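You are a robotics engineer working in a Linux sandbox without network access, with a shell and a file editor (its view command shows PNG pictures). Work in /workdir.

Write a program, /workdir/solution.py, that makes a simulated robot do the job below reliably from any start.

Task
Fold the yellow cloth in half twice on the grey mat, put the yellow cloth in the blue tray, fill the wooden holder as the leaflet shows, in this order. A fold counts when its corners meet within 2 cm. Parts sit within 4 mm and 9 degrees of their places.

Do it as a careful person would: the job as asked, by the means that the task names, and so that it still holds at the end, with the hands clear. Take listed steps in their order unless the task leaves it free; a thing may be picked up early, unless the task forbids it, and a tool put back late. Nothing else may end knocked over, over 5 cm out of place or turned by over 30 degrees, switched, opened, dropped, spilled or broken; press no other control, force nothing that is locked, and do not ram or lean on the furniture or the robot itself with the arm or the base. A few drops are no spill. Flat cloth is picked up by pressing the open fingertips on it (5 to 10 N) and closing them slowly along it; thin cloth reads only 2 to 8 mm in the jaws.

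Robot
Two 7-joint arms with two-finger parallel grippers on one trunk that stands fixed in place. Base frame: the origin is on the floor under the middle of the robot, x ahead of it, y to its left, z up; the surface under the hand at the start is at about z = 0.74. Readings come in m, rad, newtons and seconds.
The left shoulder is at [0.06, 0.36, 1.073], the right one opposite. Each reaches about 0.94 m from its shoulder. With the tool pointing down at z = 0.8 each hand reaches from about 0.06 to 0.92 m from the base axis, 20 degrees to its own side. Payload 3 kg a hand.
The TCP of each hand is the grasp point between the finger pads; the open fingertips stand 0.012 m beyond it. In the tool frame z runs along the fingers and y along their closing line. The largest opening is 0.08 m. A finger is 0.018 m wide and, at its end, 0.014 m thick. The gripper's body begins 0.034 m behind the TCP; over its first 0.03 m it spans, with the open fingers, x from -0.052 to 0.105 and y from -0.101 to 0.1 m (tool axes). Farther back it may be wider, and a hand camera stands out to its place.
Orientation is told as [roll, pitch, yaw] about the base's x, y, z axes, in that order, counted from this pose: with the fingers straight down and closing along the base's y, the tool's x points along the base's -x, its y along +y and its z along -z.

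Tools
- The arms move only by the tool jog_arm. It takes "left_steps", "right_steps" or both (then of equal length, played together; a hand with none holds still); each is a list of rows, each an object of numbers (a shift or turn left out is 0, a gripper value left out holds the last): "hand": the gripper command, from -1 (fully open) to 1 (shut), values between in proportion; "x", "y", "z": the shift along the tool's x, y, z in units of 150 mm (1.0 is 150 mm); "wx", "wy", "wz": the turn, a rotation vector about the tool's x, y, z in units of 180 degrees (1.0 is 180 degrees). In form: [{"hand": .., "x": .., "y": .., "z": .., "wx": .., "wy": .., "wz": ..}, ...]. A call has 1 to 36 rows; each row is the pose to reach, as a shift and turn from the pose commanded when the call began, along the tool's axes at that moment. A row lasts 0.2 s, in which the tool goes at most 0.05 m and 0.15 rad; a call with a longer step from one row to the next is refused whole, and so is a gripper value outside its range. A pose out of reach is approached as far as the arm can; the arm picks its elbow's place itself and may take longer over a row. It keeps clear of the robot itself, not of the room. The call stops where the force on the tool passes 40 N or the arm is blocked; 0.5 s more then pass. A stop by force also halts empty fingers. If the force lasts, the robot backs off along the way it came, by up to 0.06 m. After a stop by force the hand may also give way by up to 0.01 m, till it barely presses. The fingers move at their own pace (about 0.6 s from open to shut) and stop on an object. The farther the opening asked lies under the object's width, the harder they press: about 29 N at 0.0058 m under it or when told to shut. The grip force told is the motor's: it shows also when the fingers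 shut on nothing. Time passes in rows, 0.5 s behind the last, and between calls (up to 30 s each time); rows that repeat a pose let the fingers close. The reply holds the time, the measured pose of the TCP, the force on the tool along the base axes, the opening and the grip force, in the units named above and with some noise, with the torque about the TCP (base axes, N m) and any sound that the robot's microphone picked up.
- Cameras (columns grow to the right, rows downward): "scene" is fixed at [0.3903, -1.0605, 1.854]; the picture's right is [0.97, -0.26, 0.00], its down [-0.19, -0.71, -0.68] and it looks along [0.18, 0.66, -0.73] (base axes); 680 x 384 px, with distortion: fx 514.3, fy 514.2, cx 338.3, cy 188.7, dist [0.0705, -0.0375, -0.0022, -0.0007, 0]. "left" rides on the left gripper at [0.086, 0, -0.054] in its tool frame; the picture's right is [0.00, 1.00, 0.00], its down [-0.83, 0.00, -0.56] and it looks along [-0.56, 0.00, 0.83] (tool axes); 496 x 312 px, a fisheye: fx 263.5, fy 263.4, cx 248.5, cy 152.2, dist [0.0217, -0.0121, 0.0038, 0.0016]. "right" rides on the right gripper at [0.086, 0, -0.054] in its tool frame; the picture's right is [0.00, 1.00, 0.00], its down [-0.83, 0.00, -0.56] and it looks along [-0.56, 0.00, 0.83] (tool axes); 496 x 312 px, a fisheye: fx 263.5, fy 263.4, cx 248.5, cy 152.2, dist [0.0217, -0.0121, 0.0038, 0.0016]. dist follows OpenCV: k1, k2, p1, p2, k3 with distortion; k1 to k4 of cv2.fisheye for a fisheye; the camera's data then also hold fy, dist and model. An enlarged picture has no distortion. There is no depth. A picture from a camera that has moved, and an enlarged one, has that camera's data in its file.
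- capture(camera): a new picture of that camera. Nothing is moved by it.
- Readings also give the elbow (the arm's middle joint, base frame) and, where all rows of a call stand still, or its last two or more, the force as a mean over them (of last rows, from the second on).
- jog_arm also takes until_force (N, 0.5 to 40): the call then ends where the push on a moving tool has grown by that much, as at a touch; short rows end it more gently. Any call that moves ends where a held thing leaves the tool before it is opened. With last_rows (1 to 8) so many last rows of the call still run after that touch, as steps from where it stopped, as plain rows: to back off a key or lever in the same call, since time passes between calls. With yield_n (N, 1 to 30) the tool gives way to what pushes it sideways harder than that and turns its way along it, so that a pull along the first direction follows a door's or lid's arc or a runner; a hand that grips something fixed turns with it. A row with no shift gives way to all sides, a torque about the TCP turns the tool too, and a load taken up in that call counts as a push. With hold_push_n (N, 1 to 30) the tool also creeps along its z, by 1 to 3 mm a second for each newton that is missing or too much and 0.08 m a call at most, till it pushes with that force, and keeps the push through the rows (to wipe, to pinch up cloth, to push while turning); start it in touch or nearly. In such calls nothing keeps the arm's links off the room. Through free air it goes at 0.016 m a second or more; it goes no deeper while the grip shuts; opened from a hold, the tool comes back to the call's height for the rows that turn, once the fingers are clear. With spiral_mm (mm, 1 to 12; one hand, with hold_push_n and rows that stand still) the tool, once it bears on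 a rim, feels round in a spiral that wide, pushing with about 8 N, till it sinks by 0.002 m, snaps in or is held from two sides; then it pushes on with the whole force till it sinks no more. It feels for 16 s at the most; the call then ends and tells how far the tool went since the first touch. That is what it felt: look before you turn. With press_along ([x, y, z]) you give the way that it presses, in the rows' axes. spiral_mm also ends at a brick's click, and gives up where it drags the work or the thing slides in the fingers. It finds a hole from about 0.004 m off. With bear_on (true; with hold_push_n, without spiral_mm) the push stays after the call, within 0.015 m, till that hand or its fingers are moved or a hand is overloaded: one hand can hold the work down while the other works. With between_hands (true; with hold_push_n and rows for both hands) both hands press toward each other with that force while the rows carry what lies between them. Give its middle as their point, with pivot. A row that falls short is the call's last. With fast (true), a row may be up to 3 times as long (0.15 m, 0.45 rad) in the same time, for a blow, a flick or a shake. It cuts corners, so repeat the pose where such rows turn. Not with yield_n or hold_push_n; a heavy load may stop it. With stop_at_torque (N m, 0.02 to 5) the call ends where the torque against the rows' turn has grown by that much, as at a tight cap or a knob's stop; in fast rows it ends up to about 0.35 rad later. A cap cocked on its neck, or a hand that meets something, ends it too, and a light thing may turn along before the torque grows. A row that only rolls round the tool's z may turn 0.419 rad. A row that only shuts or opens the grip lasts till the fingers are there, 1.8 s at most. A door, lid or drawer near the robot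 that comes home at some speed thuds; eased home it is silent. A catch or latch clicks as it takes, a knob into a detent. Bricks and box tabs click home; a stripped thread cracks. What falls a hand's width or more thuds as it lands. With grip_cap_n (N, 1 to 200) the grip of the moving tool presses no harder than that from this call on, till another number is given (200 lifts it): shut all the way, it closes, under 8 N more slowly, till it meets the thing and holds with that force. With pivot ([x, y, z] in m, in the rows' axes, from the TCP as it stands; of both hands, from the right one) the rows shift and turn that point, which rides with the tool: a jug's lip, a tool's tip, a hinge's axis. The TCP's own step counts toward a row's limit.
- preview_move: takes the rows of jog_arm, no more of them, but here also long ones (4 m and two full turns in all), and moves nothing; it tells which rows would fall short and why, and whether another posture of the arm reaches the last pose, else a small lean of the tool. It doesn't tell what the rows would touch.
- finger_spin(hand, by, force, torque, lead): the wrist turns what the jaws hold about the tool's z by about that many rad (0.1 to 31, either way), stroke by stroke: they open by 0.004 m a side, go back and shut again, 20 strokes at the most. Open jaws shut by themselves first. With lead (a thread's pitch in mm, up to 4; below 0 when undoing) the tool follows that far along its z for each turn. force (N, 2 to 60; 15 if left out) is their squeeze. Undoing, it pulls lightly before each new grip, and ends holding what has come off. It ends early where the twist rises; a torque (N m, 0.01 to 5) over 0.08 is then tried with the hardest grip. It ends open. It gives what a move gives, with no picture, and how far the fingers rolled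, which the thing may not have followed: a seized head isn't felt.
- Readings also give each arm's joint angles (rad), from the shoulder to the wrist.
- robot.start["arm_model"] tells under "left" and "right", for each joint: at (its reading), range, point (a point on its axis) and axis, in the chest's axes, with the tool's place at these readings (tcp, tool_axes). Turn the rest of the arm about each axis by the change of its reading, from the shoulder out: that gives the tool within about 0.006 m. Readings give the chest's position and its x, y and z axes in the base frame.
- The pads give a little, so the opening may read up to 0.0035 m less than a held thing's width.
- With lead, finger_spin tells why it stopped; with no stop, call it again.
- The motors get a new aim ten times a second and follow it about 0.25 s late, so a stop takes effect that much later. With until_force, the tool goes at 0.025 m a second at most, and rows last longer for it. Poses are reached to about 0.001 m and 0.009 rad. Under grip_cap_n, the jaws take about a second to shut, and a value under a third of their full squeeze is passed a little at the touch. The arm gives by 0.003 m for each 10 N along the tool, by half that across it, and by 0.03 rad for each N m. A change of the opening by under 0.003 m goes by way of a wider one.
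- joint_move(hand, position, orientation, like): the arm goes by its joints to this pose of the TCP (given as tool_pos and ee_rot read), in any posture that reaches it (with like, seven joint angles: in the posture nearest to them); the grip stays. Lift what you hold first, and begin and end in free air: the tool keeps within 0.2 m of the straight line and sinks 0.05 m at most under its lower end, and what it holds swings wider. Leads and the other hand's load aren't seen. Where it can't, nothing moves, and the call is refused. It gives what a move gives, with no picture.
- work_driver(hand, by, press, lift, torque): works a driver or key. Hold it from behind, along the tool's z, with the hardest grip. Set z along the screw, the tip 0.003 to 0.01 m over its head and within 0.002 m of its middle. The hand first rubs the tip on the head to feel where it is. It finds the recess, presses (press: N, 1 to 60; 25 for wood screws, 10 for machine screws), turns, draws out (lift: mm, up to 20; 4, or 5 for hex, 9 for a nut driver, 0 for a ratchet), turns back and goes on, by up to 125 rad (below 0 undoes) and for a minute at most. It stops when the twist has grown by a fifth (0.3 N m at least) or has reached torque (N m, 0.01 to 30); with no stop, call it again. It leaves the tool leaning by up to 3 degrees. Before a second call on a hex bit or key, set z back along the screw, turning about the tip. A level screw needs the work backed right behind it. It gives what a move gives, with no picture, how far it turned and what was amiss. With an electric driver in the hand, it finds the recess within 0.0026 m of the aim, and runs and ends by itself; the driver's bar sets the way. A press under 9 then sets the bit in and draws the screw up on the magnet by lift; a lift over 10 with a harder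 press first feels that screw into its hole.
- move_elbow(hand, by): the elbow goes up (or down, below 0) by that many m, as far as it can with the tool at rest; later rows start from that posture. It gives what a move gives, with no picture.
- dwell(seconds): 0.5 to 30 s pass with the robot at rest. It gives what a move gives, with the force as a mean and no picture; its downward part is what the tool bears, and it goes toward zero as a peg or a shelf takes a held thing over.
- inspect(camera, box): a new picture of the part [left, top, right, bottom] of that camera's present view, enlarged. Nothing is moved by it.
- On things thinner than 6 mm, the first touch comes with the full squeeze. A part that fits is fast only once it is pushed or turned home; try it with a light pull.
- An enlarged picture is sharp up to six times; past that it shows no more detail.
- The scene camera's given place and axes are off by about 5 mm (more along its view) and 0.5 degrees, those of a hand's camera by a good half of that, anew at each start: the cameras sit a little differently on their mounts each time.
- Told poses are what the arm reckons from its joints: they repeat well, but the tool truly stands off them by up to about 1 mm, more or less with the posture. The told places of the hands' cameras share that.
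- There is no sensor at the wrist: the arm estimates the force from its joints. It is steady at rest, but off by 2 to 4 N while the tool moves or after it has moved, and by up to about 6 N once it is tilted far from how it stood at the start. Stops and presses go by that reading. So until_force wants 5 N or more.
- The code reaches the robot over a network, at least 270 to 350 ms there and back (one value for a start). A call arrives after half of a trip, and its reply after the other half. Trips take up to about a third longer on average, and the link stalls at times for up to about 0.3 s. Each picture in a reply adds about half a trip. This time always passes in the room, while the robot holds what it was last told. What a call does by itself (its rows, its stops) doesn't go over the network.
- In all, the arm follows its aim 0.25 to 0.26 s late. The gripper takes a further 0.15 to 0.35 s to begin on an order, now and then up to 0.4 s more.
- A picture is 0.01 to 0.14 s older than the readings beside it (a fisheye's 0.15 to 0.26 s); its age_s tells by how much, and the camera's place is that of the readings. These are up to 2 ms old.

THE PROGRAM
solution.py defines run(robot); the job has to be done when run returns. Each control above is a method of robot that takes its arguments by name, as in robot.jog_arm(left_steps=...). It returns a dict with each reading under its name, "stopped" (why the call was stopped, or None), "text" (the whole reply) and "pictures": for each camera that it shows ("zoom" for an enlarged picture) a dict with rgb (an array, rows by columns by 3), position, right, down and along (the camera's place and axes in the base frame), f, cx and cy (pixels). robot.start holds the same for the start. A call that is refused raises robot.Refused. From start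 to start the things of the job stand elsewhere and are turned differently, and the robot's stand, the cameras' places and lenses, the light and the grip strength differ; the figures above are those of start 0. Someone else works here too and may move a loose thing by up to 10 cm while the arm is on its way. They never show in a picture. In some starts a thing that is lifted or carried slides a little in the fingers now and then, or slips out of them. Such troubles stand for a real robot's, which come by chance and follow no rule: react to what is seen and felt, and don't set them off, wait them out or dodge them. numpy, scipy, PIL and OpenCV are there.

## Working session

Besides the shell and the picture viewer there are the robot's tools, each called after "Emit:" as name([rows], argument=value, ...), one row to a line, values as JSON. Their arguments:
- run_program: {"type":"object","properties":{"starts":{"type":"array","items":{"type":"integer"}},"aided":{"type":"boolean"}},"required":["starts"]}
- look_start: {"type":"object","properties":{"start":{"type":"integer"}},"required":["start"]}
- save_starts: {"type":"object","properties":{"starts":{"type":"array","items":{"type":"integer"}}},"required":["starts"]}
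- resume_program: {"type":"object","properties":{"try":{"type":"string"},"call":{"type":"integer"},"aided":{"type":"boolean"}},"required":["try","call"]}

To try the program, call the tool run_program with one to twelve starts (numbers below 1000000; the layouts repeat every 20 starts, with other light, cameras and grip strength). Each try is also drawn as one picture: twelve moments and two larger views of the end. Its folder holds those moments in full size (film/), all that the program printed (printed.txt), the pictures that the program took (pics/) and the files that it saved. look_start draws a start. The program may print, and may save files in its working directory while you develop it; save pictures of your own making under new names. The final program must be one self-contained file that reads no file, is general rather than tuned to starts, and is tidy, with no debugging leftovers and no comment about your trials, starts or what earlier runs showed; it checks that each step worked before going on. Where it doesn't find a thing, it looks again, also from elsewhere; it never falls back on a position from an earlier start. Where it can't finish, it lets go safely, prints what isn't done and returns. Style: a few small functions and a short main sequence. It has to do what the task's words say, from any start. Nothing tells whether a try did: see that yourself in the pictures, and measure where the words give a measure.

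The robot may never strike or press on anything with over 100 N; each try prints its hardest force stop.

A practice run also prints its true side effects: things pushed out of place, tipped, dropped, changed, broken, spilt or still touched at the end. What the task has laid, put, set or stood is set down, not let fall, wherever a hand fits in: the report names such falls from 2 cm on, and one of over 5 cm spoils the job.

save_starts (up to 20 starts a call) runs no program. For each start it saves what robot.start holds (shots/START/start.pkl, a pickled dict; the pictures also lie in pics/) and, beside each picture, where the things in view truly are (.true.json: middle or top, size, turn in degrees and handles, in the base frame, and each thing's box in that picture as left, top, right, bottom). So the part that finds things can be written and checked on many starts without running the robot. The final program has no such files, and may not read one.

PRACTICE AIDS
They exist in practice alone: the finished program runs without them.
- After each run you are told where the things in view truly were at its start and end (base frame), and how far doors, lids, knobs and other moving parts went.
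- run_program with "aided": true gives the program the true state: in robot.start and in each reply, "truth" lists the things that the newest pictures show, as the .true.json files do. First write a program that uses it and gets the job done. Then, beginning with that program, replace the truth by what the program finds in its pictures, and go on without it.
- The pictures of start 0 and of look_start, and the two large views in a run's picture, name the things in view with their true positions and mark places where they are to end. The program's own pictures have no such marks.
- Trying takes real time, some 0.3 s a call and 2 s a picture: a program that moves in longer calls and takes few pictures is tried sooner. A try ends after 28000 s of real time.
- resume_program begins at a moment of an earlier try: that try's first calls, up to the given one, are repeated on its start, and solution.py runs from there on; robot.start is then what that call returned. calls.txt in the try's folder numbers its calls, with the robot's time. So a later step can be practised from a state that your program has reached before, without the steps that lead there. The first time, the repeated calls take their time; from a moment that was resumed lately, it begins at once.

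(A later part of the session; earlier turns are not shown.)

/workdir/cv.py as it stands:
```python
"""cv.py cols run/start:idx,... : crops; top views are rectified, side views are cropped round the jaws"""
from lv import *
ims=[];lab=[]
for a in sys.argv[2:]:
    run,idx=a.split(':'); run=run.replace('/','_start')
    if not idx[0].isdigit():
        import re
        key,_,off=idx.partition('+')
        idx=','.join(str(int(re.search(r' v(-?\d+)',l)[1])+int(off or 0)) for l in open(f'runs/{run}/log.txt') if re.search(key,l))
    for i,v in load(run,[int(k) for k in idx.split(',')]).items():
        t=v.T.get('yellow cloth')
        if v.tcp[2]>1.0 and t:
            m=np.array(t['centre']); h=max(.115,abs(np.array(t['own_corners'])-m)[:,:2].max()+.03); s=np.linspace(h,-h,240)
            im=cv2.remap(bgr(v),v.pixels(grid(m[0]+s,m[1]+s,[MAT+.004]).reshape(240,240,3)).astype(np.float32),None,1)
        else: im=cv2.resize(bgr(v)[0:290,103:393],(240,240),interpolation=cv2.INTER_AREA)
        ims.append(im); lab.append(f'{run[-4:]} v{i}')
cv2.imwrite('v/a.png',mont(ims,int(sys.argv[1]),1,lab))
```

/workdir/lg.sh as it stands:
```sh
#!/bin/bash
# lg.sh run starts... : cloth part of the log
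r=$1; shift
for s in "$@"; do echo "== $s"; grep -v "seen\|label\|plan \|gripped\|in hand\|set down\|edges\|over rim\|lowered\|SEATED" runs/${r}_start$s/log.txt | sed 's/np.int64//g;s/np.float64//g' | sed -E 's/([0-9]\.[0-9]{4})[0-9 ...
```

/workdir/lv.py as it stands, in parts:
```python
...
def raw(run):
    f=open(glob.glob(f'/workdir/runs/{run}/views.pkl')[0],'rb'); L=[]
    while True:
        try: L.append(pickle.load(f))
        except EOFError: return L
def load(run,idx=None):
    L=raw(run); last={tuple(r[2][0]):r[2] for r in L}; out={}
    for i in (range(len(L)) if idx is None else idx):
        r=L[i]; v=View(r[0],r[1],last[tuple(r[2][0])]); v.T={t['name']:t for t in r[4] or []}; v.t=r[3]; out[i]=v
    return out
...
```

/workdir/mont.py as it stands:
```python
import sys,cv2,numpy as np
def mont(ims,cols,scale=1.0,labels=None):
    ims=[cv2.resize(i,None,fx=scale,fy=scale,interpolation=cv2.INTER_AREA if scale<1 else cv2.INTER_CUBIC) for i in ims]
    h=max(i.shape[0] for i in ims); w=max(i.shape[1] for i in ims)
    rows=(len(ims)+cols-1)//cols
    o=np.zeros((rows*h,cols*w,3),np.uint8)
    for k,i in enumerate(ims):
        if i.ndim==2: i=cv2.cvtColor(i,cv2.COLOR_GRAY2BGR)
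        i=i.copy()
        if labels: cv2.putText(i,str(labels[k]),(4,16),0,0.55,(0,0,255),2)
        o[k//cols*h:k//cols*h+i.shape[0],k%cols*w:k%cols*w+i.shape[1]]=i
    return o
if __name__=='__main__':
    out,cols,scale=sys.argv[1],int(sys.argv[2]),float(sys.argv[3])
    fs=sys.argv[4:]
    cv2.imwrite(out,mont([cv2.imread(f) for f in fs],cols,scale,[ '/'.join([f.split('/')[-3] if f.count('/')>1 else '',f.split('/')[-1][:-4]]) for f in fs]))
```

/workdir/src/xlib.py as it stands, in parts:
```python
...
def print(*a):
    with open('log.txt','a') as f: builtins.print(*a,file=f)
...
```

Emit:
run_program(starts=[2020,2022,2029,2030,2036,2038,2039,2025], aided=true)

```text
start 2020: the program ran to its end; ended at 50 s after 26 calls; force stops 0; side effects: none; picture: runs/021_start2020/film.png
truly, at the start (base frame, m): yellow cloth middle [0.63, 0.097, 0.755], its own corners [[0.652, 0.12, 0.741], [0.682, 0.06, 0.741], [0.52, 0.056, 0.741], [0.588, 0.225, 0.743]], 27% lying open; grey mat top [0.78, 0.045, 0.74], turned -90.0 degrees; cloth tray top [0.591, 0.392, 0.744], turned -106.0 degrees; finger cot jar middle [0.632, -0.468, 0.769], turned -78.0 degrees; cleaner bottle middle [0.516, -0.148, 0.79], turned -97.0 degrees; oil bottle middle [0.49, -0.287, 0.787], turned -133.0 degrees; dusting brush middle [0.547, -0.328, 0.787], turned -91.0 degrees; deburring stone middle [0.575, -0.149, 0.777], turned -40.0 degrees; wooden holder middle [0.705, -0.285, 0.754], turned -90.0 degrees
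truly, at the end (base frame, m): yellow cloth middle [0.63, 0.097, 0.755], its own corners [[0.652, 0.12, 0.741], [0.682, 0.06, 0.741], [0.52, 0.056, 0.741], [0.588, 0.225, 0.743]], 27% lying open; grey mat top [0.78, 0.045, 0.74], turned -90.0 degrees; cloth tray top [0.591, 0.392, 0.744], turned -106.0 degrees; finger cot jar middle [0.632, -0.468, 0.769], turned -78.0 degrees; cleaner bottle middle [0.511, -0.168, 0.79], turned -96.0 degrees; oil bottle middle [0.49, -0.287, 0.787], turned -133.0 degrees; dusting brush middle [0.547, -0.328, 0.787], turned -91.0 degrees; deburring stone middle [0.575, -0.149, 0.777], turned -40.0 degrees; wooden holder middle [0.705, -0.285, 0.754], turned -90.0 degrees; blue tray middle [0.591, 0.392, 0.754], turned -106.0 degrees
Not done: the cleaner bottle slipped

start 2022: the program ran to its end; ended at 174 s after 85 calls; force stops 0; side effects: wiping cloth is still touched; picture: runs/021_start2022/film.png
truly, at the start (base frame, m): yellow cloth middle [0.775, 0.117, 0.758], its own corners [[0.789, 0.141, 0.745], [0.832, 0.084, 0.741], [0.676, 0.083, 0.741], [0.699, 0.249, 0.742]], 34% lying open; grey mat top [0.93, 0.095, 0.74], turned -90.0 degrees; cloth tray top [0.784, 0.411, 0.744], turned -67.0 degrees; finger cot jar middle [0.678, -0.414, 0.769], turned 155.0 degrees; cleaner bottle middle [0.667, -0.159, 0.79], turned 149.0 degrees; oil bottle middle [0.81, -0.374, 0.787], turned -108.0 degrees; dusting brush middle [0.653, -0.237, 0.787], turned -105.0 degrees; deburring stone middle [0.745, -0.16, 0.777], turned -38.0 degrees
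truly, at the end (base frame, m): yellow cloth middle [0.764, 0.101, 0.839], its own corners [[0.782, 0.252, 0.786], [0.762, -0.029, 0.76], [0.809, -0.048, 0.806], [0.778, 0.226, 0.792]], 16% lying open; grey mat top [0.93, 0.095, 0.74], turned -90.0 degrees; cloth tray top [0.784, 0.411, 0.744], turned -67.0 degrees; finger cot jar middle [0.678, -0.414, 0.769], turned 155.0 degrees; cleaner bottle middle [0.667, -0.159, 0.79], turned 149.0 degrees; oil bottle middle [0.81, -0.374, 0.787], turned -108.0 degrees; dusting brush middle [0.653, -0.237, 0.787], turned -105.0 degrees; deburring stone middle [0.745, -0.16, 0.777], turned -38.0 degrees; blue tray middle [0.784, 0.411, 0.754], turned -67.0 degrees; wooden holder middle [0.855, -0.235, 0.754], turned -90.0 degrees; leaflet middle [1.071, -0.171, 0.873], turned -76.0 degrees
Not done: the cloth does not show

start 2029: the program ran to its end; ended at 282 s after 134 calls; force stops 0; side effects: wiping cloth is still touched; picture: runs/021_start2029/film.png
truly, at the start (base frame, m): yellow cloth middle [0.693, -0.011, 0.757], its own corners [[0.691, 0.01, 0.741], [0.748, -0.035, 0.741], [0.619, -0.102, 0.741], [0.586, 0.082, 0.741]], 30% lying open; grey mat top [0.88, -0.005, 0.74], turned -90.0 degrees; cloth tray top [0.846, 0.258, 0.744], turned -127.0 degrees; finger cot jar middle [0.668, -0.166, 0.769], turned 146.0 degrees; cleaner bottle middle [0.66, -0.432, 0.79], turned 107.0 degrees; oil bottle middle [0.577, -0.156, 0.787], turned -97.0 degrees; dusting brush middle [0.647, -0.345, 0.787], turned -59.0 degrees; deburring stone middle [0.67, -0.302, 0.777], turned -38.0 degrees; wooden holder middle [0.805, -0.335, 0.754], turned -90.0 degrees
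truly, at the end (base frame, m): yellow cloth middle [0.759, -0.011, 0.75], its own corners [[0.724, 0.043, 0.766], [0.752, -0.112, 0.742], [0.714, -0.156, 0.741], [0.7, 0.087, 0.792]], 40% lying open; grey mat top [0.88, -0.005, 0.74], turned -90.0 degrees; finger cot jar middle [0.635, -0.536, 0.769], turned 154.0 degrees; cleaner bottle middle [0.66, -0.432, 0.79], turned 107.0 degrees; oil bottle middle [0.596, -0.275, 0.787], turned -97.0 degrees; dusting brush middle [0.647, -0.345, 0.787], turned -59.0 degrees; deburring stone middle [0.67, -0.302, 0.777], turned -38.0 degrees; wooden holder middle [0.805, -0.335, 0.754], turned -90.0 degrees; blue tray middle [0.846, 0.258, 0.754], turned -127.0 degrees; leaflet middle [1.051, -0.301, 0.873], turned -90.0 degrees
Not done: the cloth is not in the fingers

start 2030: the program ran to its end; ended at 194 s after 96 calls; force stops 0; side effects: wiping cloth is still touched; picture: runs/021_start2030/film.png
truly, at the start (base frame, m): yellow cloth middle [0.545, 0.014, 0.757], its own corners [[0.543, 0.035, 0.741], [0.598, 0.002, 0.741], [0.456, -0.066, 0.741], [0.435, 0.106, 0.741]], 31% lying open; grey mat top [0.73, 0.045, 0.74], turned -90.0 degrees; cloth tray top [0.653, 0.371, 0.744], turned -89.0 degrees; finger cot jar middle [0.489, -0.409, 0.769], turned -170.0 degrees; cleaner bottle middle [0.465, -0.264, 0.79], turned -43.0 degrees; oil bottle middle [0.421, -0.466, 0.787], turned 9.0 degrees; dusting brush middle [0.538, -0.341, 0.787], turned -114.0 degrees; deburring stone middle [0.567, -0.164, 0.777], turned -81.0 degrees; blue tray middle [0.653, 0.371, 0.754], turned -89.0 degrees; wooden holder middle [0.655, -0.285, 0.754], turned -90.0 degrees
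truly, at the end (base frame, m): yellow cloth middle [0.358, 0.095, 0.864], its own corners [[0.345, 0.241, 0.888], [0.309, -0.014, 0.88], [0.366, -0.04, 0.746], [0.35, 0.236, 0.766]], 14% lying open; grey mat top [0.73, 0.045, 0.74], turned -90.0 degrees; cloth tray top [0.653, 0.371, 0.744], turned -89.0 degrees; finger cot jar middle [0.489, -0.409, 0.769], turned -170.0 degrees; cleaner bottle middle [0.465, -0.264, 0.79], turned -43.0 degrees; oil bottle middle [0.421, -0.466, 0.787], turned 9.0 degrees; dusting brush middle [0.538, -0.341, 0.787], turned -114.0 degrees; deburring stone middle [0.504, -0.203, 0.746], turned -93.0 degrees; blue tray middle [0.653, 0.371, 0.754], turned -89.0 degrees; wooden holder middle [0.655, -0.285, 0.754], turned -90.0 degrees
Not done: the cloth does not show

start 2036: the program ran to its end; ended at 87 s after 42 calls; force stops 0; side effects: wiping cloth is still touched; picture: runs/021_start2036/film.png
truly, at the start (base frame, m): yellow cloth middle [0.607, -0.014, 0.756], its own corners [[0.604, 0.008, 0.741], [0.661, -0.028, 0.741], [0.534, -0.109, 0.741], [0.497, 0.073, 0.742]], 29% lying open; grey mat top [0.78, -0.005, 0.74], turned -90.0 degrees; cloth tray top [0.63, 0.327, 0.744], turned -78.0 degrees; finger cot jar middle [0.653, -0.475, 0.769], turned 14.0 degrees; cleaner bottle middle [0.552, -0.192, 0.79], turned -171.0 degrees; oil bottle middle [0.464, -0.518, 0.787], turned 0.0 degrees; dusting brush middle [0.614, -0.318, 0.787], turned -117.0 degrees; deburring stone middle [0.51, -0.255, 0.777], turned -47.0 degrees; wooden holder middle [0.705, -0.335, 0.754], turned -90.0 degrees
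truly, at the end (base frame, m): yellow cloth middle [0.587, 0.004, 0.76], its own corners [[0.602, 0.009, 0.741], [0.661, -0.028, 0.741], [0.481, -0.065, 0.741], [0.497, 0.07, 0.789]], 27% lying open; grey mat top [0.78, -0.005, 0.74], turned -90.0 degrees; finger cot jar middle [0.653, -0.475, 0.769], turned 14.0 degrees; cleaner bottle middle [0.54, -0.379, 0.79], turned -168.0 degrees; oil bottle middle [0.464, -0.518, 0.787], turned 0.0 degrees; dusting brush middle [0.614, -0.318, 0.787], turned -117.0 degrees; deburring stone middle [0.51, -0.255, 0.777], turned -47.0 degrees; blue tray middle [0.63, 0.327, 0.754], turned -78.0 degrees; wooden holder middle [0.705, -0.335, 0.754], turned -90.0 degrees
Not done: the cloth is not where it was

start 2038: the program ran to its end; ended at 460 s after 212 calls; force stops 0; side effects: none; picture: runs/021_start2038/film.png
truly, at the start (base frame, m): yellow cloth middle [0.757, 0.172, 0.754], its own corners [[0.777, 0.193, 0.741], [0.814, 0.129, 0.741], [0.657, 0.121, 0.741], [0.689, 0.303, 0.742]], 30% lying open; grey mat top [0.88, 0.145, 0.74], turned -90.0 degrees; cloth tray top [0.76, 0.504, 0.744], turned -71.0 degrees; finger cot jar middle [0.597, -0.279, 0.769], turned 160.0 degrees; cleaner bottle middle [0.575, -0.078, 0.79], turned -180.0 degrees; oil bottle middle [0.641, -0.151, 0.787], turned 21.0 degrees; dusting brush middle [0.718, -0.121, 0.787], turned -102.0 degrees; deburring stone middle [0.627, -0.069, 0.777], turned -82.0 degrees; wooden holder middle [0.805, -0.185, 0.754], turned -90.0 degrees; leaflet middle [1.029, -0.056, 0.873], turned -84.0 degrees; blue tray middle [0.76, 0.504, 0.754], turned -71.0 degrees
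truly, at the end (base frame, m): yellow cloth middle [0.642, 0.15, 0.74], its own corners [[0.521, 0.302, 0.714], [0.52, 0.01, 0.714], [0.739, 0.006, 0.743], [0.743, 0.275, 0.745]], 82% lying open; grey mat top [0.88, 0.145, 0.74], turned -90.0 degrees; cloth tray top [0.76, 0.504, 0.744], turned -71.0 degrees; finger cot jar middle [0.597, -0.279, 0.769], turned 160.0 degrees; cleaner bottle middle [0.764, -0.365, 0.79], turned 178.0 degrees; oil bottle middle [0.641, -0.151, 0.787], turned 21.0 degrees; dusting brush middle [0.718, -0.121, 0.787], turned -102.0 degrees; deburring stone middle [0.684, -0.327, 0.777], turned -91.0 degrees; wooden holder middle [0.805, -0.185, 0.754], turned -90.0 degrees; blue tray middle [0.76, 0.504, 0.754], turned -71.0 degrees

start 2039: the program ran to its end; ended at 222 s after 112 calls; force stops 0; side effects: wiping cloth is still touched; picture: runs/021_start2039/film.png
truly, at the start (base frame, m): yellow cloth middle [0.671, 0.134, 0.756], its own corners [[0.673, 0.147, 0.741], [0.726, 0.101, 0.741], [0.581, 0.062, 0.741], [0.579, 0.25, 0.742]], 31% lying open; grey mat top [0.83, 0.095, 0.74], turned -90.0 degrees; cloth tray top [0.609, 0.399, 0.744], turned -90.0 degrees; finger cot jar middle [0.673, 0.001, 0.769], turned 28.0 degrees; cleaner bottle middle [0.599, -0.38, 0.79], turned 5.0 degrees; oil bottle middle [0.605, -0.175, 0.787], turned -165.0 degrees; dusting brush middle [0.632, -0.301, 0.787], turned -110.0 degrees; deburring stone middle [0.619, -0.227, 0.777], turned -85.0 degrees; wooden holder middle [0.755, -0.235, 0.754], turned -90.0 degrees; blue tray middle [0.609, 0.399, 0.754], turned -90.0 degrees; leaflet middle [0.956, -0.285, 0.873], turned -97.0 degrees
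truly, at the end (base frame, m): yellow cloth middle [0.665, 0.126, 0.84], its own corners [[0.668, 0.278, 0.8], [0.645, -0.006, 0.79], [0.663, -0.024, 0.773], [0.676, 0.258, 0.776]], 15% lying open; grey mat top [0.83, 0.095, 0.74], turned -90.0 degrees; cloth tray top [0.609, 0.399, 0.744], turned -90.0 degrees; finger cot jar middle [0.696, -0.424, 0.769], turned 28.0 degrees; cleaner bottle middle [0.599, -0.38, 0.79], turned 5.0 degrees; oil bottle middle [0.605, -0.175, 0.787], turned -165.0 degrees; dusting brush middle [0.632, -0.301, 0.787], turned -110.0 degrees; deburring stone middle [0.619, -0.227, 0.777], turned -85.0 degrees; blue tray middle [0.609, 0.399, 0.754], turned -90.0 degrees; wooden holder middle [0.755, -0.235, 0.754], turned -90.0 degrees; leaflet middle [0.956, -0.285, 0.873], turned -97.0 degrees
Not done: the cloth does not show

start 2025: the program ran to its end; ended at 413 s after 202 calls; force stops 0; side effects: cloth tray is still touched; picture: runs/021_start2025/film.png
truly, at the start (base frame, m): yellow cloth middle [0.725, 0.081, 0.757], its own corners [[0.713, 0.114, 0.745], [0.777, 0.083, 0.741], [0.685, -0.024, 0.741], [0.592, 0.135, 0.742]], 30% lying open; grey mat top [0.83, 0.045, 0.74], turned -90.0 degrees; cloth tray top [0.794, 0.265, 0.744], turned -90.0 degrees; finger cot jar middle [0.604, -0.414, 0.769], turned -152.0 degrees; cleaner bottle middle [0.625, -0.064, 0.79], turned 98.0 degrees; oil bottle middle [0.596, -0.239, 0.787], turned 154.0 degrees; dusting brush middle [0.55, -0.321, 0.787], turned -109.0 degrees; deburring stone middle [0.652, -0.243, 0.777], turned -70.0 degrees; blue tray middle [0.794, 0.265, 0.754], turned -90.0 degrees; wooden holder middle [0.755, -0.285, 0.754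], turned -90.0 degrees
truly, at the end (base frame, m): yellow cloth middle [0.73, 0.0, 0.751], its own corners [[0.684, 0.118, 0.744], [0.602, -0.06, 0.759], [0.769, -0.168, 0.764], [0.782, 0.091, 0.741]], 46% lying open; grey mat top [0.83, 0.045, 0.74], turned -90.0 degrees; cloth tray top [0.795, 0.265, 0.744], turned -90.0 degrees; finger cot jar middle [0.604, -0.414, 0.769], turned -152.0 degrees; cleaner bottle middle [0.699, -0.468, 0.79], turned 98.0 degrees; oil bottle middle [0.63, -0.327, 0.787], turned 153.0 degrees; dusting brush middle [0.55, -0.321, 0.787], turned -109.0 degrees; deburring stone middle [0.797, -0.457, 0.777], turned -90.0 degrees; blue tray middle [0.795, 0.265, 0.754], turned -90.0 degrees; wooden holder middle [0.755, -0.285, 0.754], turned -90.0 degrees; leaflet middle [1.038, -0.18, 0.873], turned -98.0 degrees
Not done: a hand did not get to where it was sent
```

```bash
cd /workdir; W=170 ./lg.sh 021 2022 2030; for s in 2020 2029 2036 2038 2039 2025; do echo == $s; W=170 ./lg.sh 021 $s | tail -3; done
```

```text
== 2022
[1 v-1] VAR {'lean1': 40, 'h1': 0.012, 'h': -20, 'lean2': 20, 'inset': 0.022, 'h2': 0.013, 'arc': 0.9}
[24 v6] LOOK [0.199 0.236] 0.0305 | 789,141,5 832,84,1 676,83,1 699,249,2 top 59 open 0.34 d 72 127 212
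[26 v7] LOOK [0.198 0.235] 0.0304 | 789,141,5 832,84,1 676,83,1 699,249,2 top 59 open 0.34 d 72 127 212
[34 v8] corner off [-0.002  0.002]
[43 v8] PINCH left 0.0028 | 789,140,5 832,84,1 676,83,1 712,213,23 top 59 open 0.33 d 71 108 178
[48 v9] corner off [-0.009  0.005]
[57 v9] PINCH right 0.0026 | 783,140,2 832,88,1 680,82,9 697,230,51 top 63 open 0.31 d 71 118 202
[62 v9] span 0.2037 | 691,230,87 738,-39,83 688,-2,338 693,204,356 top 369 open 0.12 d 207 262 368
[68 v11] drawn 0.0144 | 599,231,1 605,-55,11 760,3,153 764,200,171 top 184 open 0.61 d 198 218 340
[75 v11] released | 600,232,1 606,-55,10 893,-60,17 884,216,10 top 17 open 0.97 d 276 285 414
[80 v14] LOOK [0.299 0.303] 0.0861 | 600,232,1 606,-55,10 893,-60,17 884,216,10 top 17 open 0.97 d 276 285 414
[91 v14] slid 0.062 -1 0.7529 | 569,234,-32 563,-58,-30 832,-60,18 825,212,10 top 18 open 0.9 d 260 272 398
[94 v15] LOOK [0.296 0.273] 0.0771 | 570,234,-32 565,-58,-31 832,-60,18 825,212,10 top 18 open 0.89 d 259 271 397
[103 v15] slid 0.032 -1 0.7528 | 574,235,-62 572,-55,-70 799,-63,18 794,211,10 top 18 open 0.78 d 233 244 382
[106 v16] LOOK [0.3   0.231] 0.066 | 575,235,-62 573,-55,-70 799,-63,18 794,211,10 top 18 open 0.78 d 232 243 381
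[116 v16] slid 0.035 0 0.7531 | 578,233,-102 570,-53,-103 762,-62,18 759,211,10 top 18 open 0.67 d 214 227 368
[118 v17] LOOK [0.299 0.198] 0.0565 | 577,233,-102 573,-53,-103 762,-62,18 759,211,10 top 18 open 0.66 d 215 225 368
[128 v17] slid 0.035 0 0.7529 | 576,238,-133 577,-48,-146 723,-65,18 724,209,10 top 18 open 0.54 d 208 220 369
[131 v18] LOOK [0.302 0.162] 0.0454 | 576,238,-133 574,-48,-146 723,-65,18 724,209,10 top 18 open 0.54 d 208 222 369
[137 v19] corner off [0.001 0.002]
[146 v19] PINCH left 0.002 | 585,245,-98 578,-41,-146 723,-64,18 721,211,10 top 29 open 0.54 d 177 220 358
[152 v20] corner off [0.001 0.003]
[160 v20] PINCH right 0.0028 | 589,245,-70 575,-32,-123 717,-55,18 686,221,10 top 54 open 0.53 d 128 201 338
[167 v20] span 0.2521 | 713,252,231 688,-29,206 732,-50,251 711,226,238 top 360 open 0.16 d 27 66 303
[172 v22] TROUBLE the cloth does not show
== 2030
[1 v-1] VAR {'lean1': 40, 'h1': 0.012, 'h': 0, 'lean2': 25, 'inset': 0.022, 'h2': 0.013, 'arc': 0.9}
[24 v6] LOOK [0.226 0.185] 0.027 | 543,35,1 598,2,1 456,-66,1 435,106,1 top 56 open 0.31 d 64 129 193
[57 v10] LOOK [0.226 0.185] 0.027 | 543,35,1 598,2,1 456,-66,1 435,106,1 top 56 open 0.31 d 64 129 193
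[63 v11] corner off [-0.002  0.003]
[72 v11] PINCH left 0.0029 | 543,35,1 598,2,1 456,-66,1 457,74,24 top 55 open 0.29 d 64 97 160
[79 v12] corner off [0. 0.]
[87 v12] PINCH right 0.0035 | 528,46,6 599,2,1 471,-42,19 438,97,51 top 65 open 0.3 d 84 106 194
[94 v12] span 0.2434 | 486,204,77 501,-66,99 500,-29,352 500,213,356 top 366 open 0.11 d 242 256 379
[97 v12] SHORT {'left': array([  0.57  ,   0.2127,   0.917 , -90.    ,   0.    ,  -5.    ,   0.    ]), 'right': array([ 0.57  , -0.0327,  0.917 , 90.    ,  0.    ,  5.   
[97 v14] drawn 0.0744 | 349,225,-64 353,-46,-62 355,-25,191 356,209,213 top 225 open 0.11 d 235 254 375
[101 v16] drawn -0.0245 | 444,210,1 473,-75,11 570,-26,196 570,209,200 top 211 open 0.43 d 215 235 355
[108 v16] released | 444,211,1 474,-74,12 637,-39,4 632,218,7 top 20 open 0.8 d 167 188 332
[114 v19] LOOK [0.24  0.303] 0.0692 | 444,211,1 474,-74,12 637,-39,4 632,218,7 top 20 open 0.8 d 167 188 332
[126 v19] slid 0.111 -6 0.753 | 366,216,-26 362,-76,-13 523,-47,4 536,208,7 top 19 open 0.73 d 164 173 334
[129 v20] LOOK [0.226 0.3  ] 0.0627 | 366,216,-26 362,-76,-13 523,-47,4 536,208,7 top 19 open 0.73 d 164 173 334
[138 v20] slid 0.02 1 0.753 | 366,216,-45 369,-75,-38 506,-46,4 516,208,7 top 19 open 0.68 d 146 159 322
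[141 v21] LOOK [0.199 0.299] 0.0567 | 367,216,-45 369,-75,-38 506,-46,4 516,208,7 top 19 open 0.68 d 146 158 322
[150 v21] slid 0.026 -1 0.753 | 371,217,-73 370,-72,-67 477,-47,4 493,208,7 top 19 open 0.57 d 131 146 315
[153 v22] LOOK [0.3   0.169] 0.0484 | 371,217,-73 370,-72,-67 477,-47,4 493,208,7 top 19 open 0.57 d 131 146 315
[159 v23] corner off [0.    0.003]
[168 v23] PINCH left 0.0026 | 374,221,-36 369,-68,-70 477,-46,4 488,209,7 top 29 open 0.56 d 122 133 311
[174 v24] corner off [0.002 0.004]
[182 v24] PINCH right 0.0026 | 361,217,-14 366,-62,-35 474,-41,4 453,211,10 top 51 open 0.52 d 95 117 290
[189 v24] span 0.2425 | 493,238,291 452,-20,304 513,-49,168 495,227,171 top 360 open 0.14 d 121 152 313
[192 v24] SHORT {'left': array([  0.57  ,   0.2123,   0.917 , -90.    ,   0.    ,  -5.    ,   0.    ]), 'right': array([ 0.57  , -0.0323,  0.917 , 90.    ,  0.    ,  5.  
[192 v26] TROUBLE the cloth does not show
== 2020
[24 v6] LOOK [0.184 0.225] 0.0235 | 652,120,1 682,60,1 520,56,1 588,225,3 top 48 open 0.27 d 67 123 190
[48 v8] STOP stopped in row 4 (right hand): the held thing left the tool; the commanded pose is now the measured one
[48 v8] TROUBLE the cleaner bottle slipped
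== 2029
[273 v35] corner off [ 0.003 -0.002]
[281 v35] PINCH right 0.0 | 724,43,25 752,-112,2 714,-156,1 701,87,52 top 59 open 0.4 d 57 58 249
[281 v35] TROUBLE the cloth is not in the fingers
== 2036
[70 v11] corner off [0.    0.002]
[79 v11] PINCH left 0.0031 | 604,8,1 661,-28,1 534,-109,1 521,45,23 top 52 open 0.27 d 67 93 159
[86 v12] TROUBLE the cloth is not where it was
== 2038
[444 v53] released | 557,301,1 555,10,7 793,3,3 801,276,5 top 23 open 0.9 d 238 245 380
[450 v56] LOOK [0.303 0.27 ] 0.078 | 557,301,1 555,10,7 793,3,3 801,276,5 top 23 open 0.9 d 238 245 380
[460 v56] slid 0.061 1 0.753 | 520,302,-26 519,9,-26 739,6,3 743,275,5 top 24 open 0.82 d 222 227 369
== 2039
[208 v31] PINCH right 0.0025 | 482,277,-59 481,2,-95 633,-15,13 604,263,9 top 52 open 0.58 d 140 187 337
[214 v31] span 0.2521 | 603,276,247 575,-8,236 599,-22,221 613,259,222 top 359 open 0.12 d 32 32 299
[219 v33] TROUBLE the cloth does not show
== 2025
[410 v57] corner off [-0.006  0.   ]
[412 v57] SHORT {'left': array([   0.7024,    0.1304,    0.766 , -167.5616,    0.28  ,   -1.2695,    0.044 ])} [array([   0.7032,    0.1304,    0.7796, -166.903 ,    0.41
[412 v57] TROUBLE a hand did not get to where it was sent
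```

```bash
cd /workdir
python3 lv.py 3 019/2027:5,7,8,9,10,11
```

```text
(no output)
```

View /workdir/v/a.png

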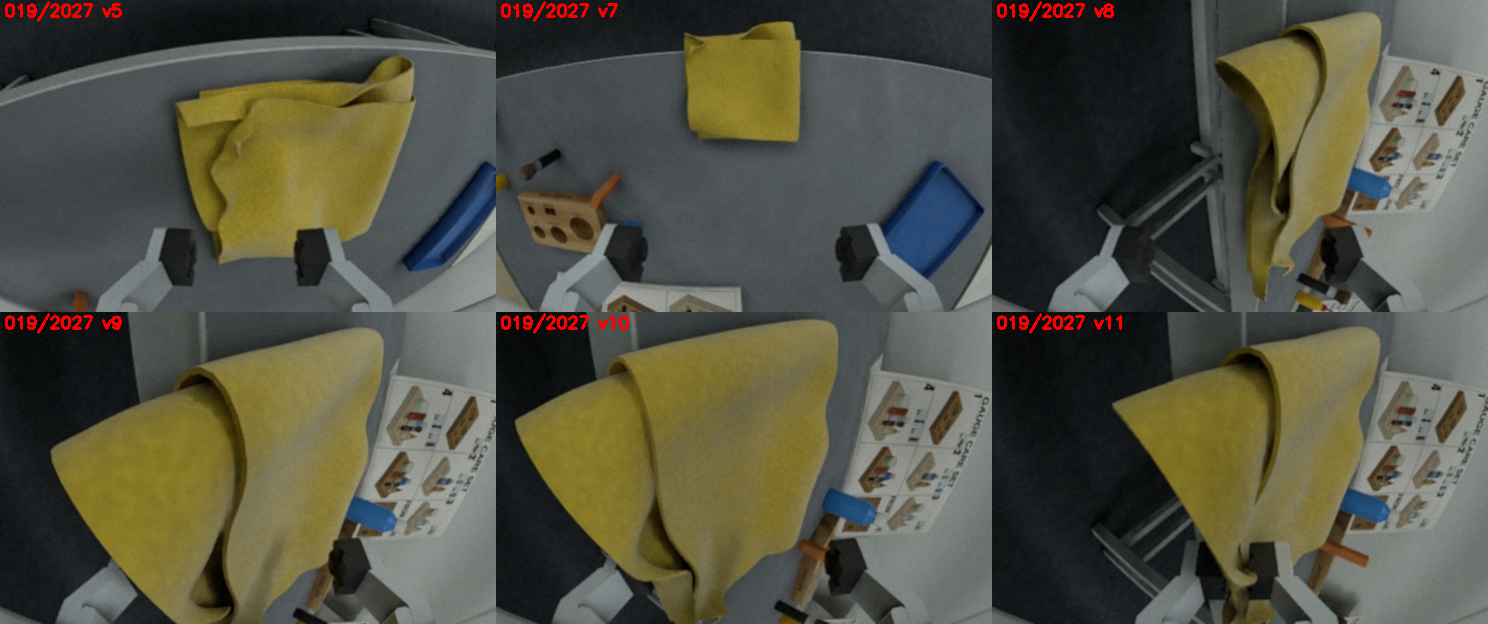

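```bash
cd /workdir && for s in 2022 2024 2033 2039; do W=120 ./lg.sh 018 $s | grep "VAR\|laid\|released\|stroked\|left 2" | head -8; done; python3 cv.py 6 '018/2027:14,21,23,25,28,29' "018/2022:$(grep -m1 ' hem' runs/018_start2022/log.txt | sed -E 's/.* v([0-9]+)\] hem.*/\1/' | awk '{print $1-6","$1+1","$1+3","$1+5","$1+8","$1+9}')" "018/2033:$(grep -m1 ' hem' runs/018_start2033/log.txt | sed -E 's/.* v([0-9]+)\] hem.*/\1/' | awk '{print $1-6","$1+1","$1+3","$1+5","$1+8","$1+9}')" "018/2039:$(grep -m1 ' hem' runs/018_start2039/log.txt | sed -E 's/.* v([0-9]+)\] hem.*/\1/' | awk '{print $1-6","$1+1","$1+3","$1+5","$1+8","$1+9}')"
```

```text
[1 v-1] VAR {'lean': (16), 'inset': (0.04), 'reach': 0.03}
[118 v20] laid | 652,238,17 638,-25,7 614,-35,1 631,247,1 top 27 open 0.51 d 27 28 283
[123 v22] released | 640,242,18 627,-28,5 609,-35,1 632,252,1 top 22 open 0.51 d 20 21 288
[130 v24] stroked | 620,255,8 616,-28,3 606,-35,1 632,253,1 top 17 open 0.49 d 12 14 290
[146 v26] PINCH left 2 0.0028 0.7536 | 637,237,47 616,-25,3 606,-32,1 655,231,12 top 49 open 0.45 d 12 40 275
[152 v27] laid | 614,-31,30 616,-25,3 606,-32,1 646,11,24 top 46 open 0.25 d 12 28 63
[156 v28] released | 610,-38,13 616,-25,3 606,-32,1 654,19,23 top 32 open 0.25 d 12 14 73
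[163 v29] stroked | 609,-38,14 616,-25,3 606,-32,1 647,12,24 top 30 open 0.25 d 12 15 64
[1 v-1] VAR {'lean': (0), 'inset': (0.04), 'reach': 0.03}
[158 v23] laid | 632,235,27 619,-16,11 608,-27,1 616,253,10 top 27 open 0.49 d 18 29 280
[163 v25] released | 613,243,8 619,-19,10 606,-27,1 616,253,10 top 22 open 0.49 d 11 18 280
[170 v27] stroked | 572,253,-7 574,-17,1 600,-27,1 612,257,9 top 18 open 0.5 d 28 43 284
[187 v29] PINCH left 2 0.0067 0.7533 | 600,252,1 574,-17,2 601,-27,1 619,238,29 top 37 open 0.47 d 29 37 279
[193 v30] laid | 574,17,39 575,-18,2 601,-27,1 623,19,25 top 39 open 0.27 d 28 51 65
[198 v31] released | 570,-22,26 575,-18,2 600,-27,1 612,-19,11 top 32 open 0.27 d 18 25 45
[204 v32] stroked | 571,-23,25 575,-18,2 601,-27,1 608,-21,9 top 25 open 0.27 d 12 24 40
[1 v-1] VAR {'lean': (0), 'inset': (0.025), 'reach': 0.03}
[158 v23] laid | 592,199,8 586,-81,9 561,-86,1 570,200,1 top 22 open 0.52 d 23 27 287
[163 v25] released | 584,201,7 577,-83,6 560,-86,1 570,200,1 top 22 open 0.52 d 15 18 288
[170 v27] stroked | 575,203,3 567,-84,3 558,-86,1 569,202,1 top 16 open 0.5 d 6 9 290
[187 v29] PINCH left 2 0.005 0.7538 | 581,197,19 568,-82,3 559,-85,1 589,196,8 top 36 open 0.46 d 10 14 283
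[194 v30] laid | 545,-36,32 569,-82,3 559,-85,1 578,-29,9 top 33 open 0.25 d 11 41 60
[198 v31] released | 542,-86,16 569,-82,3 559,-85,1 576,-65,32 top 33 open 0.26 d 11 23 43
[204 v32] stroked | 542,-87,14 569,-82,3 559,-85,1 573,-76,27 top 32 open 0.27 d 11 21 35
[1 v-1] VAR {'lean': (16), 'inset': (0.025), 'reach': 0.03}
[162 v27] laid | 560,260,4 547,-18,8 516,-24,1 522,255,10 top 21 open 0.5 d 32 39 287
[166 v29] released | 537,264,7 537,-17,4 515,-25,1 522,255,10 top 18 open 0.51 d 18 24 290
[173 v31] stroked | 491,260,2 516,-16,4 513,-26,1 517,260,7 top 17 open 0.49 d 11 26 287
[190 v33] PINCH left 2 0.0067 0.7558 | 503,256,27 516,-16,4 513,-26,1 534,252,14 top 38 open 0.46 d 11 34 283
[196 v34] laid | 507,9,46 516,-17,3 513,-26,1 536,31,21 top 46 open 0.26 d 10 44 65
[200 v35] released | 501,-19,23 516,-17,3 513,-26,1 529,-4,25 top 31 open 0.26 d 10 25 36
[206 v36] stroked | 501,-19,21 516,-17,3 513,-26,1 526,-13,18 top 30 open 0.26 d 10 18 26
```

View /workdir/v/a.png

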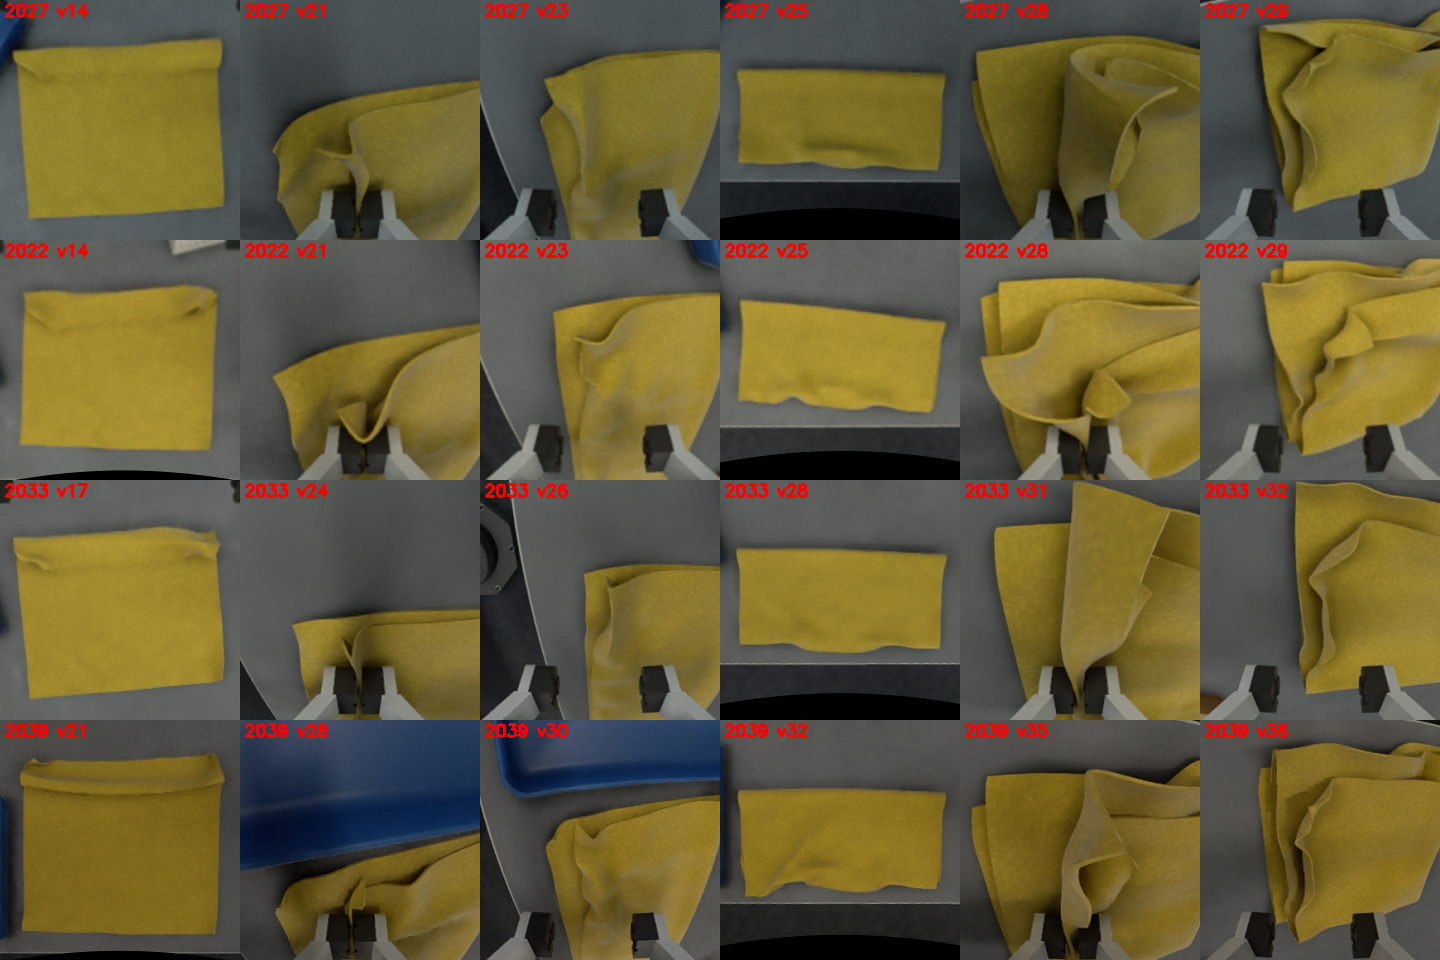

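```bash
cd /workdir && grep -v "LOOK" runs/021_start2020/log.txt | tail -6 | cut -c1-330; grep "plan\|gripped\|set down\|in hand" runs/021_start2030/log.txt | cut -c1-330; grep "plan\|gripped" runs/018_start2020/log.txt | cut -c1-260; python3 - <<'E'
from lv import *
last=None
for i,r in enumerate(raw('021_start2030')):
    for t in r[4] or []:
        if t['name']=='deburring stone' and np.round(t['centre'],3).tolist()!=last: last=np.round(t['centre'],3).tolist(); print(i,r[3],last)
import pickle
print(pickle.load(open(sorted(glob.glob('shots/*/start.pkl'))[0],'rb'))['text'][:300])
E
tail -8 runs/021_start2020/calls.txt
```

```text
[32 v7] seen cleaner bottle [ 0.5152 -0.1486  0.79    0.      0.    ] 0.55 err [-0.8 -0.6]
[32 v7] plan cleaner bottle 2.67 [75.     0.     0.091] [ 0.508 -0.196  0.79   0.     0.     0.   ] [ 0.5152 -0.1486  0.831  75.      0.      0.      0.041 ] [ 0.508 -0.196  0.831 75.     0.     0.     0.   ]
[38 v8] seen cleaner bottle [ 0.5154 -0.1486  0.79    0.      0.    ] 0.62 err [-0.6 -0.6]
[46 v8] gripped 0.0222 [-0.0003 -0.0002  0.0008  0.1147  0.1402  0.0813 -0.041 ] {'centre': [0.515, -0.149, 0.79], 'yaw': -97.0, 'tilt': 0, 'foot_top_z': [0.74, 0.84]}
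[48 v8] STOP stopped in row 4 (right hand): the held thing left the tool; the commanded pose is now the measured one
[48 v8] TROUBLE the cleaner bottle slipped
[32 v7] plan deburring stone 3.93 [  0.    -24.      0.063] [ 0.53   -0.212   0.7775  0.      0.      0.    ] [  0.5659  -0.1653   0.803   11.0571 -23.5545  -4.6029   0.043 ] [  0.53   -0.212   0.803   0.    -24.      0.      0.   ]
[43 v8] gripped 0.0246 [ 0.0002 -0.0003  0.0003  0.0676 -0.0594 -0.0374 -0.043 ] {'centre': [0.567, -0.165, 0.778], 'yaw': -81.0, 'tilt': 0, 'foot_top_z': [0.74, 0.815]}
[45 v9] in hand [  0.0061  -0.      -0.0115   0.     -17.1924   0.    ] [0.028  0.5808] width 0.024 true [ 0.0105  0.0041 -0.0181] 17
[48 v9] set down [ 0.0011  0.0008  0.0194 -0.0919  0.1719  0.1464  0.    ] {'centre': [0.541, -0.208, 0.779], 'yaw': -90.0, 'tilt': 17, 'foot_top_z': [0.74, 0.817]}
[30 v7] plan cleaner bottle 2.67 [75.     0.     0.091] [ 0.508 -0.196  0.79   0.     0.     0.   ] [ 0.515  -0.1484  0.831  75.      0.      0.      0.041 ] [ 0.508 -0.196  0.831 75.     0.     0.     0.   ]
[44 v8] gripped 0.0226 [ 0.0006  0.0006  0.0006 -0.1144  0.0299  0.1106 -0.041 ] {'centre': [0.516, -0.149, 0.79], 'yaw': -97.0, 'tilt': 0, 'foot_top_z': [0.74, 0.84]}
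[58 v10] plan deburring stone 3.89 [  0.    -24.      0.063] [ 0.578  -0.256   0.7775  0.      0.      0.    ] [  0.5744  -0.1496   0.803   48.2976 -15.9663 -17.9186   0.043 ] [  0.578  -0.256   0.803   0.    -24.      0.      0.   ]
[70 v11] gripped 0.0246 [-0.0012 -0.0002 -0.0002  0.052  -0.0051  0.295  -0.043 ] {'centre': [0.574, -0.149, 0.778], 'yaw': -40.0, 'tilt': 1, 'foot_top_z': [0.74, 0.815]}
0 5.9 [0.567, -0.164, 0.777]
9 45.3 [0.54, -0.208, 0.779]
10 56.7 [0.504, -0.203, 0.746]
t: 0.0
left_tool_pos: [0.4791, 0.0725, 1.0471]
left_ee_rot: [0.002, 0.0, -0.002]
left_ft_force: [0.0, 0.0, 0.0]
left_torque: [0.0, 0.0, 0.0]
left_width: 0.0799
left_grip_force: 0.1
left_joint angles: [-0.154, -0.122, 0.738, 2.239, 0.098, 0.997, 0.527]
left_elbow: [0.0899, 0.3079, 1.3941]
right_tool_
19 37.9 s capture
20 39.7 s jog_arm
21 42.5 s jog_arm
22 43.5 s jog_arm
23 46.1 s jog_arm
24 48.5 s jog_arm
25 48.8 s capture
26 49.3 s capture
```

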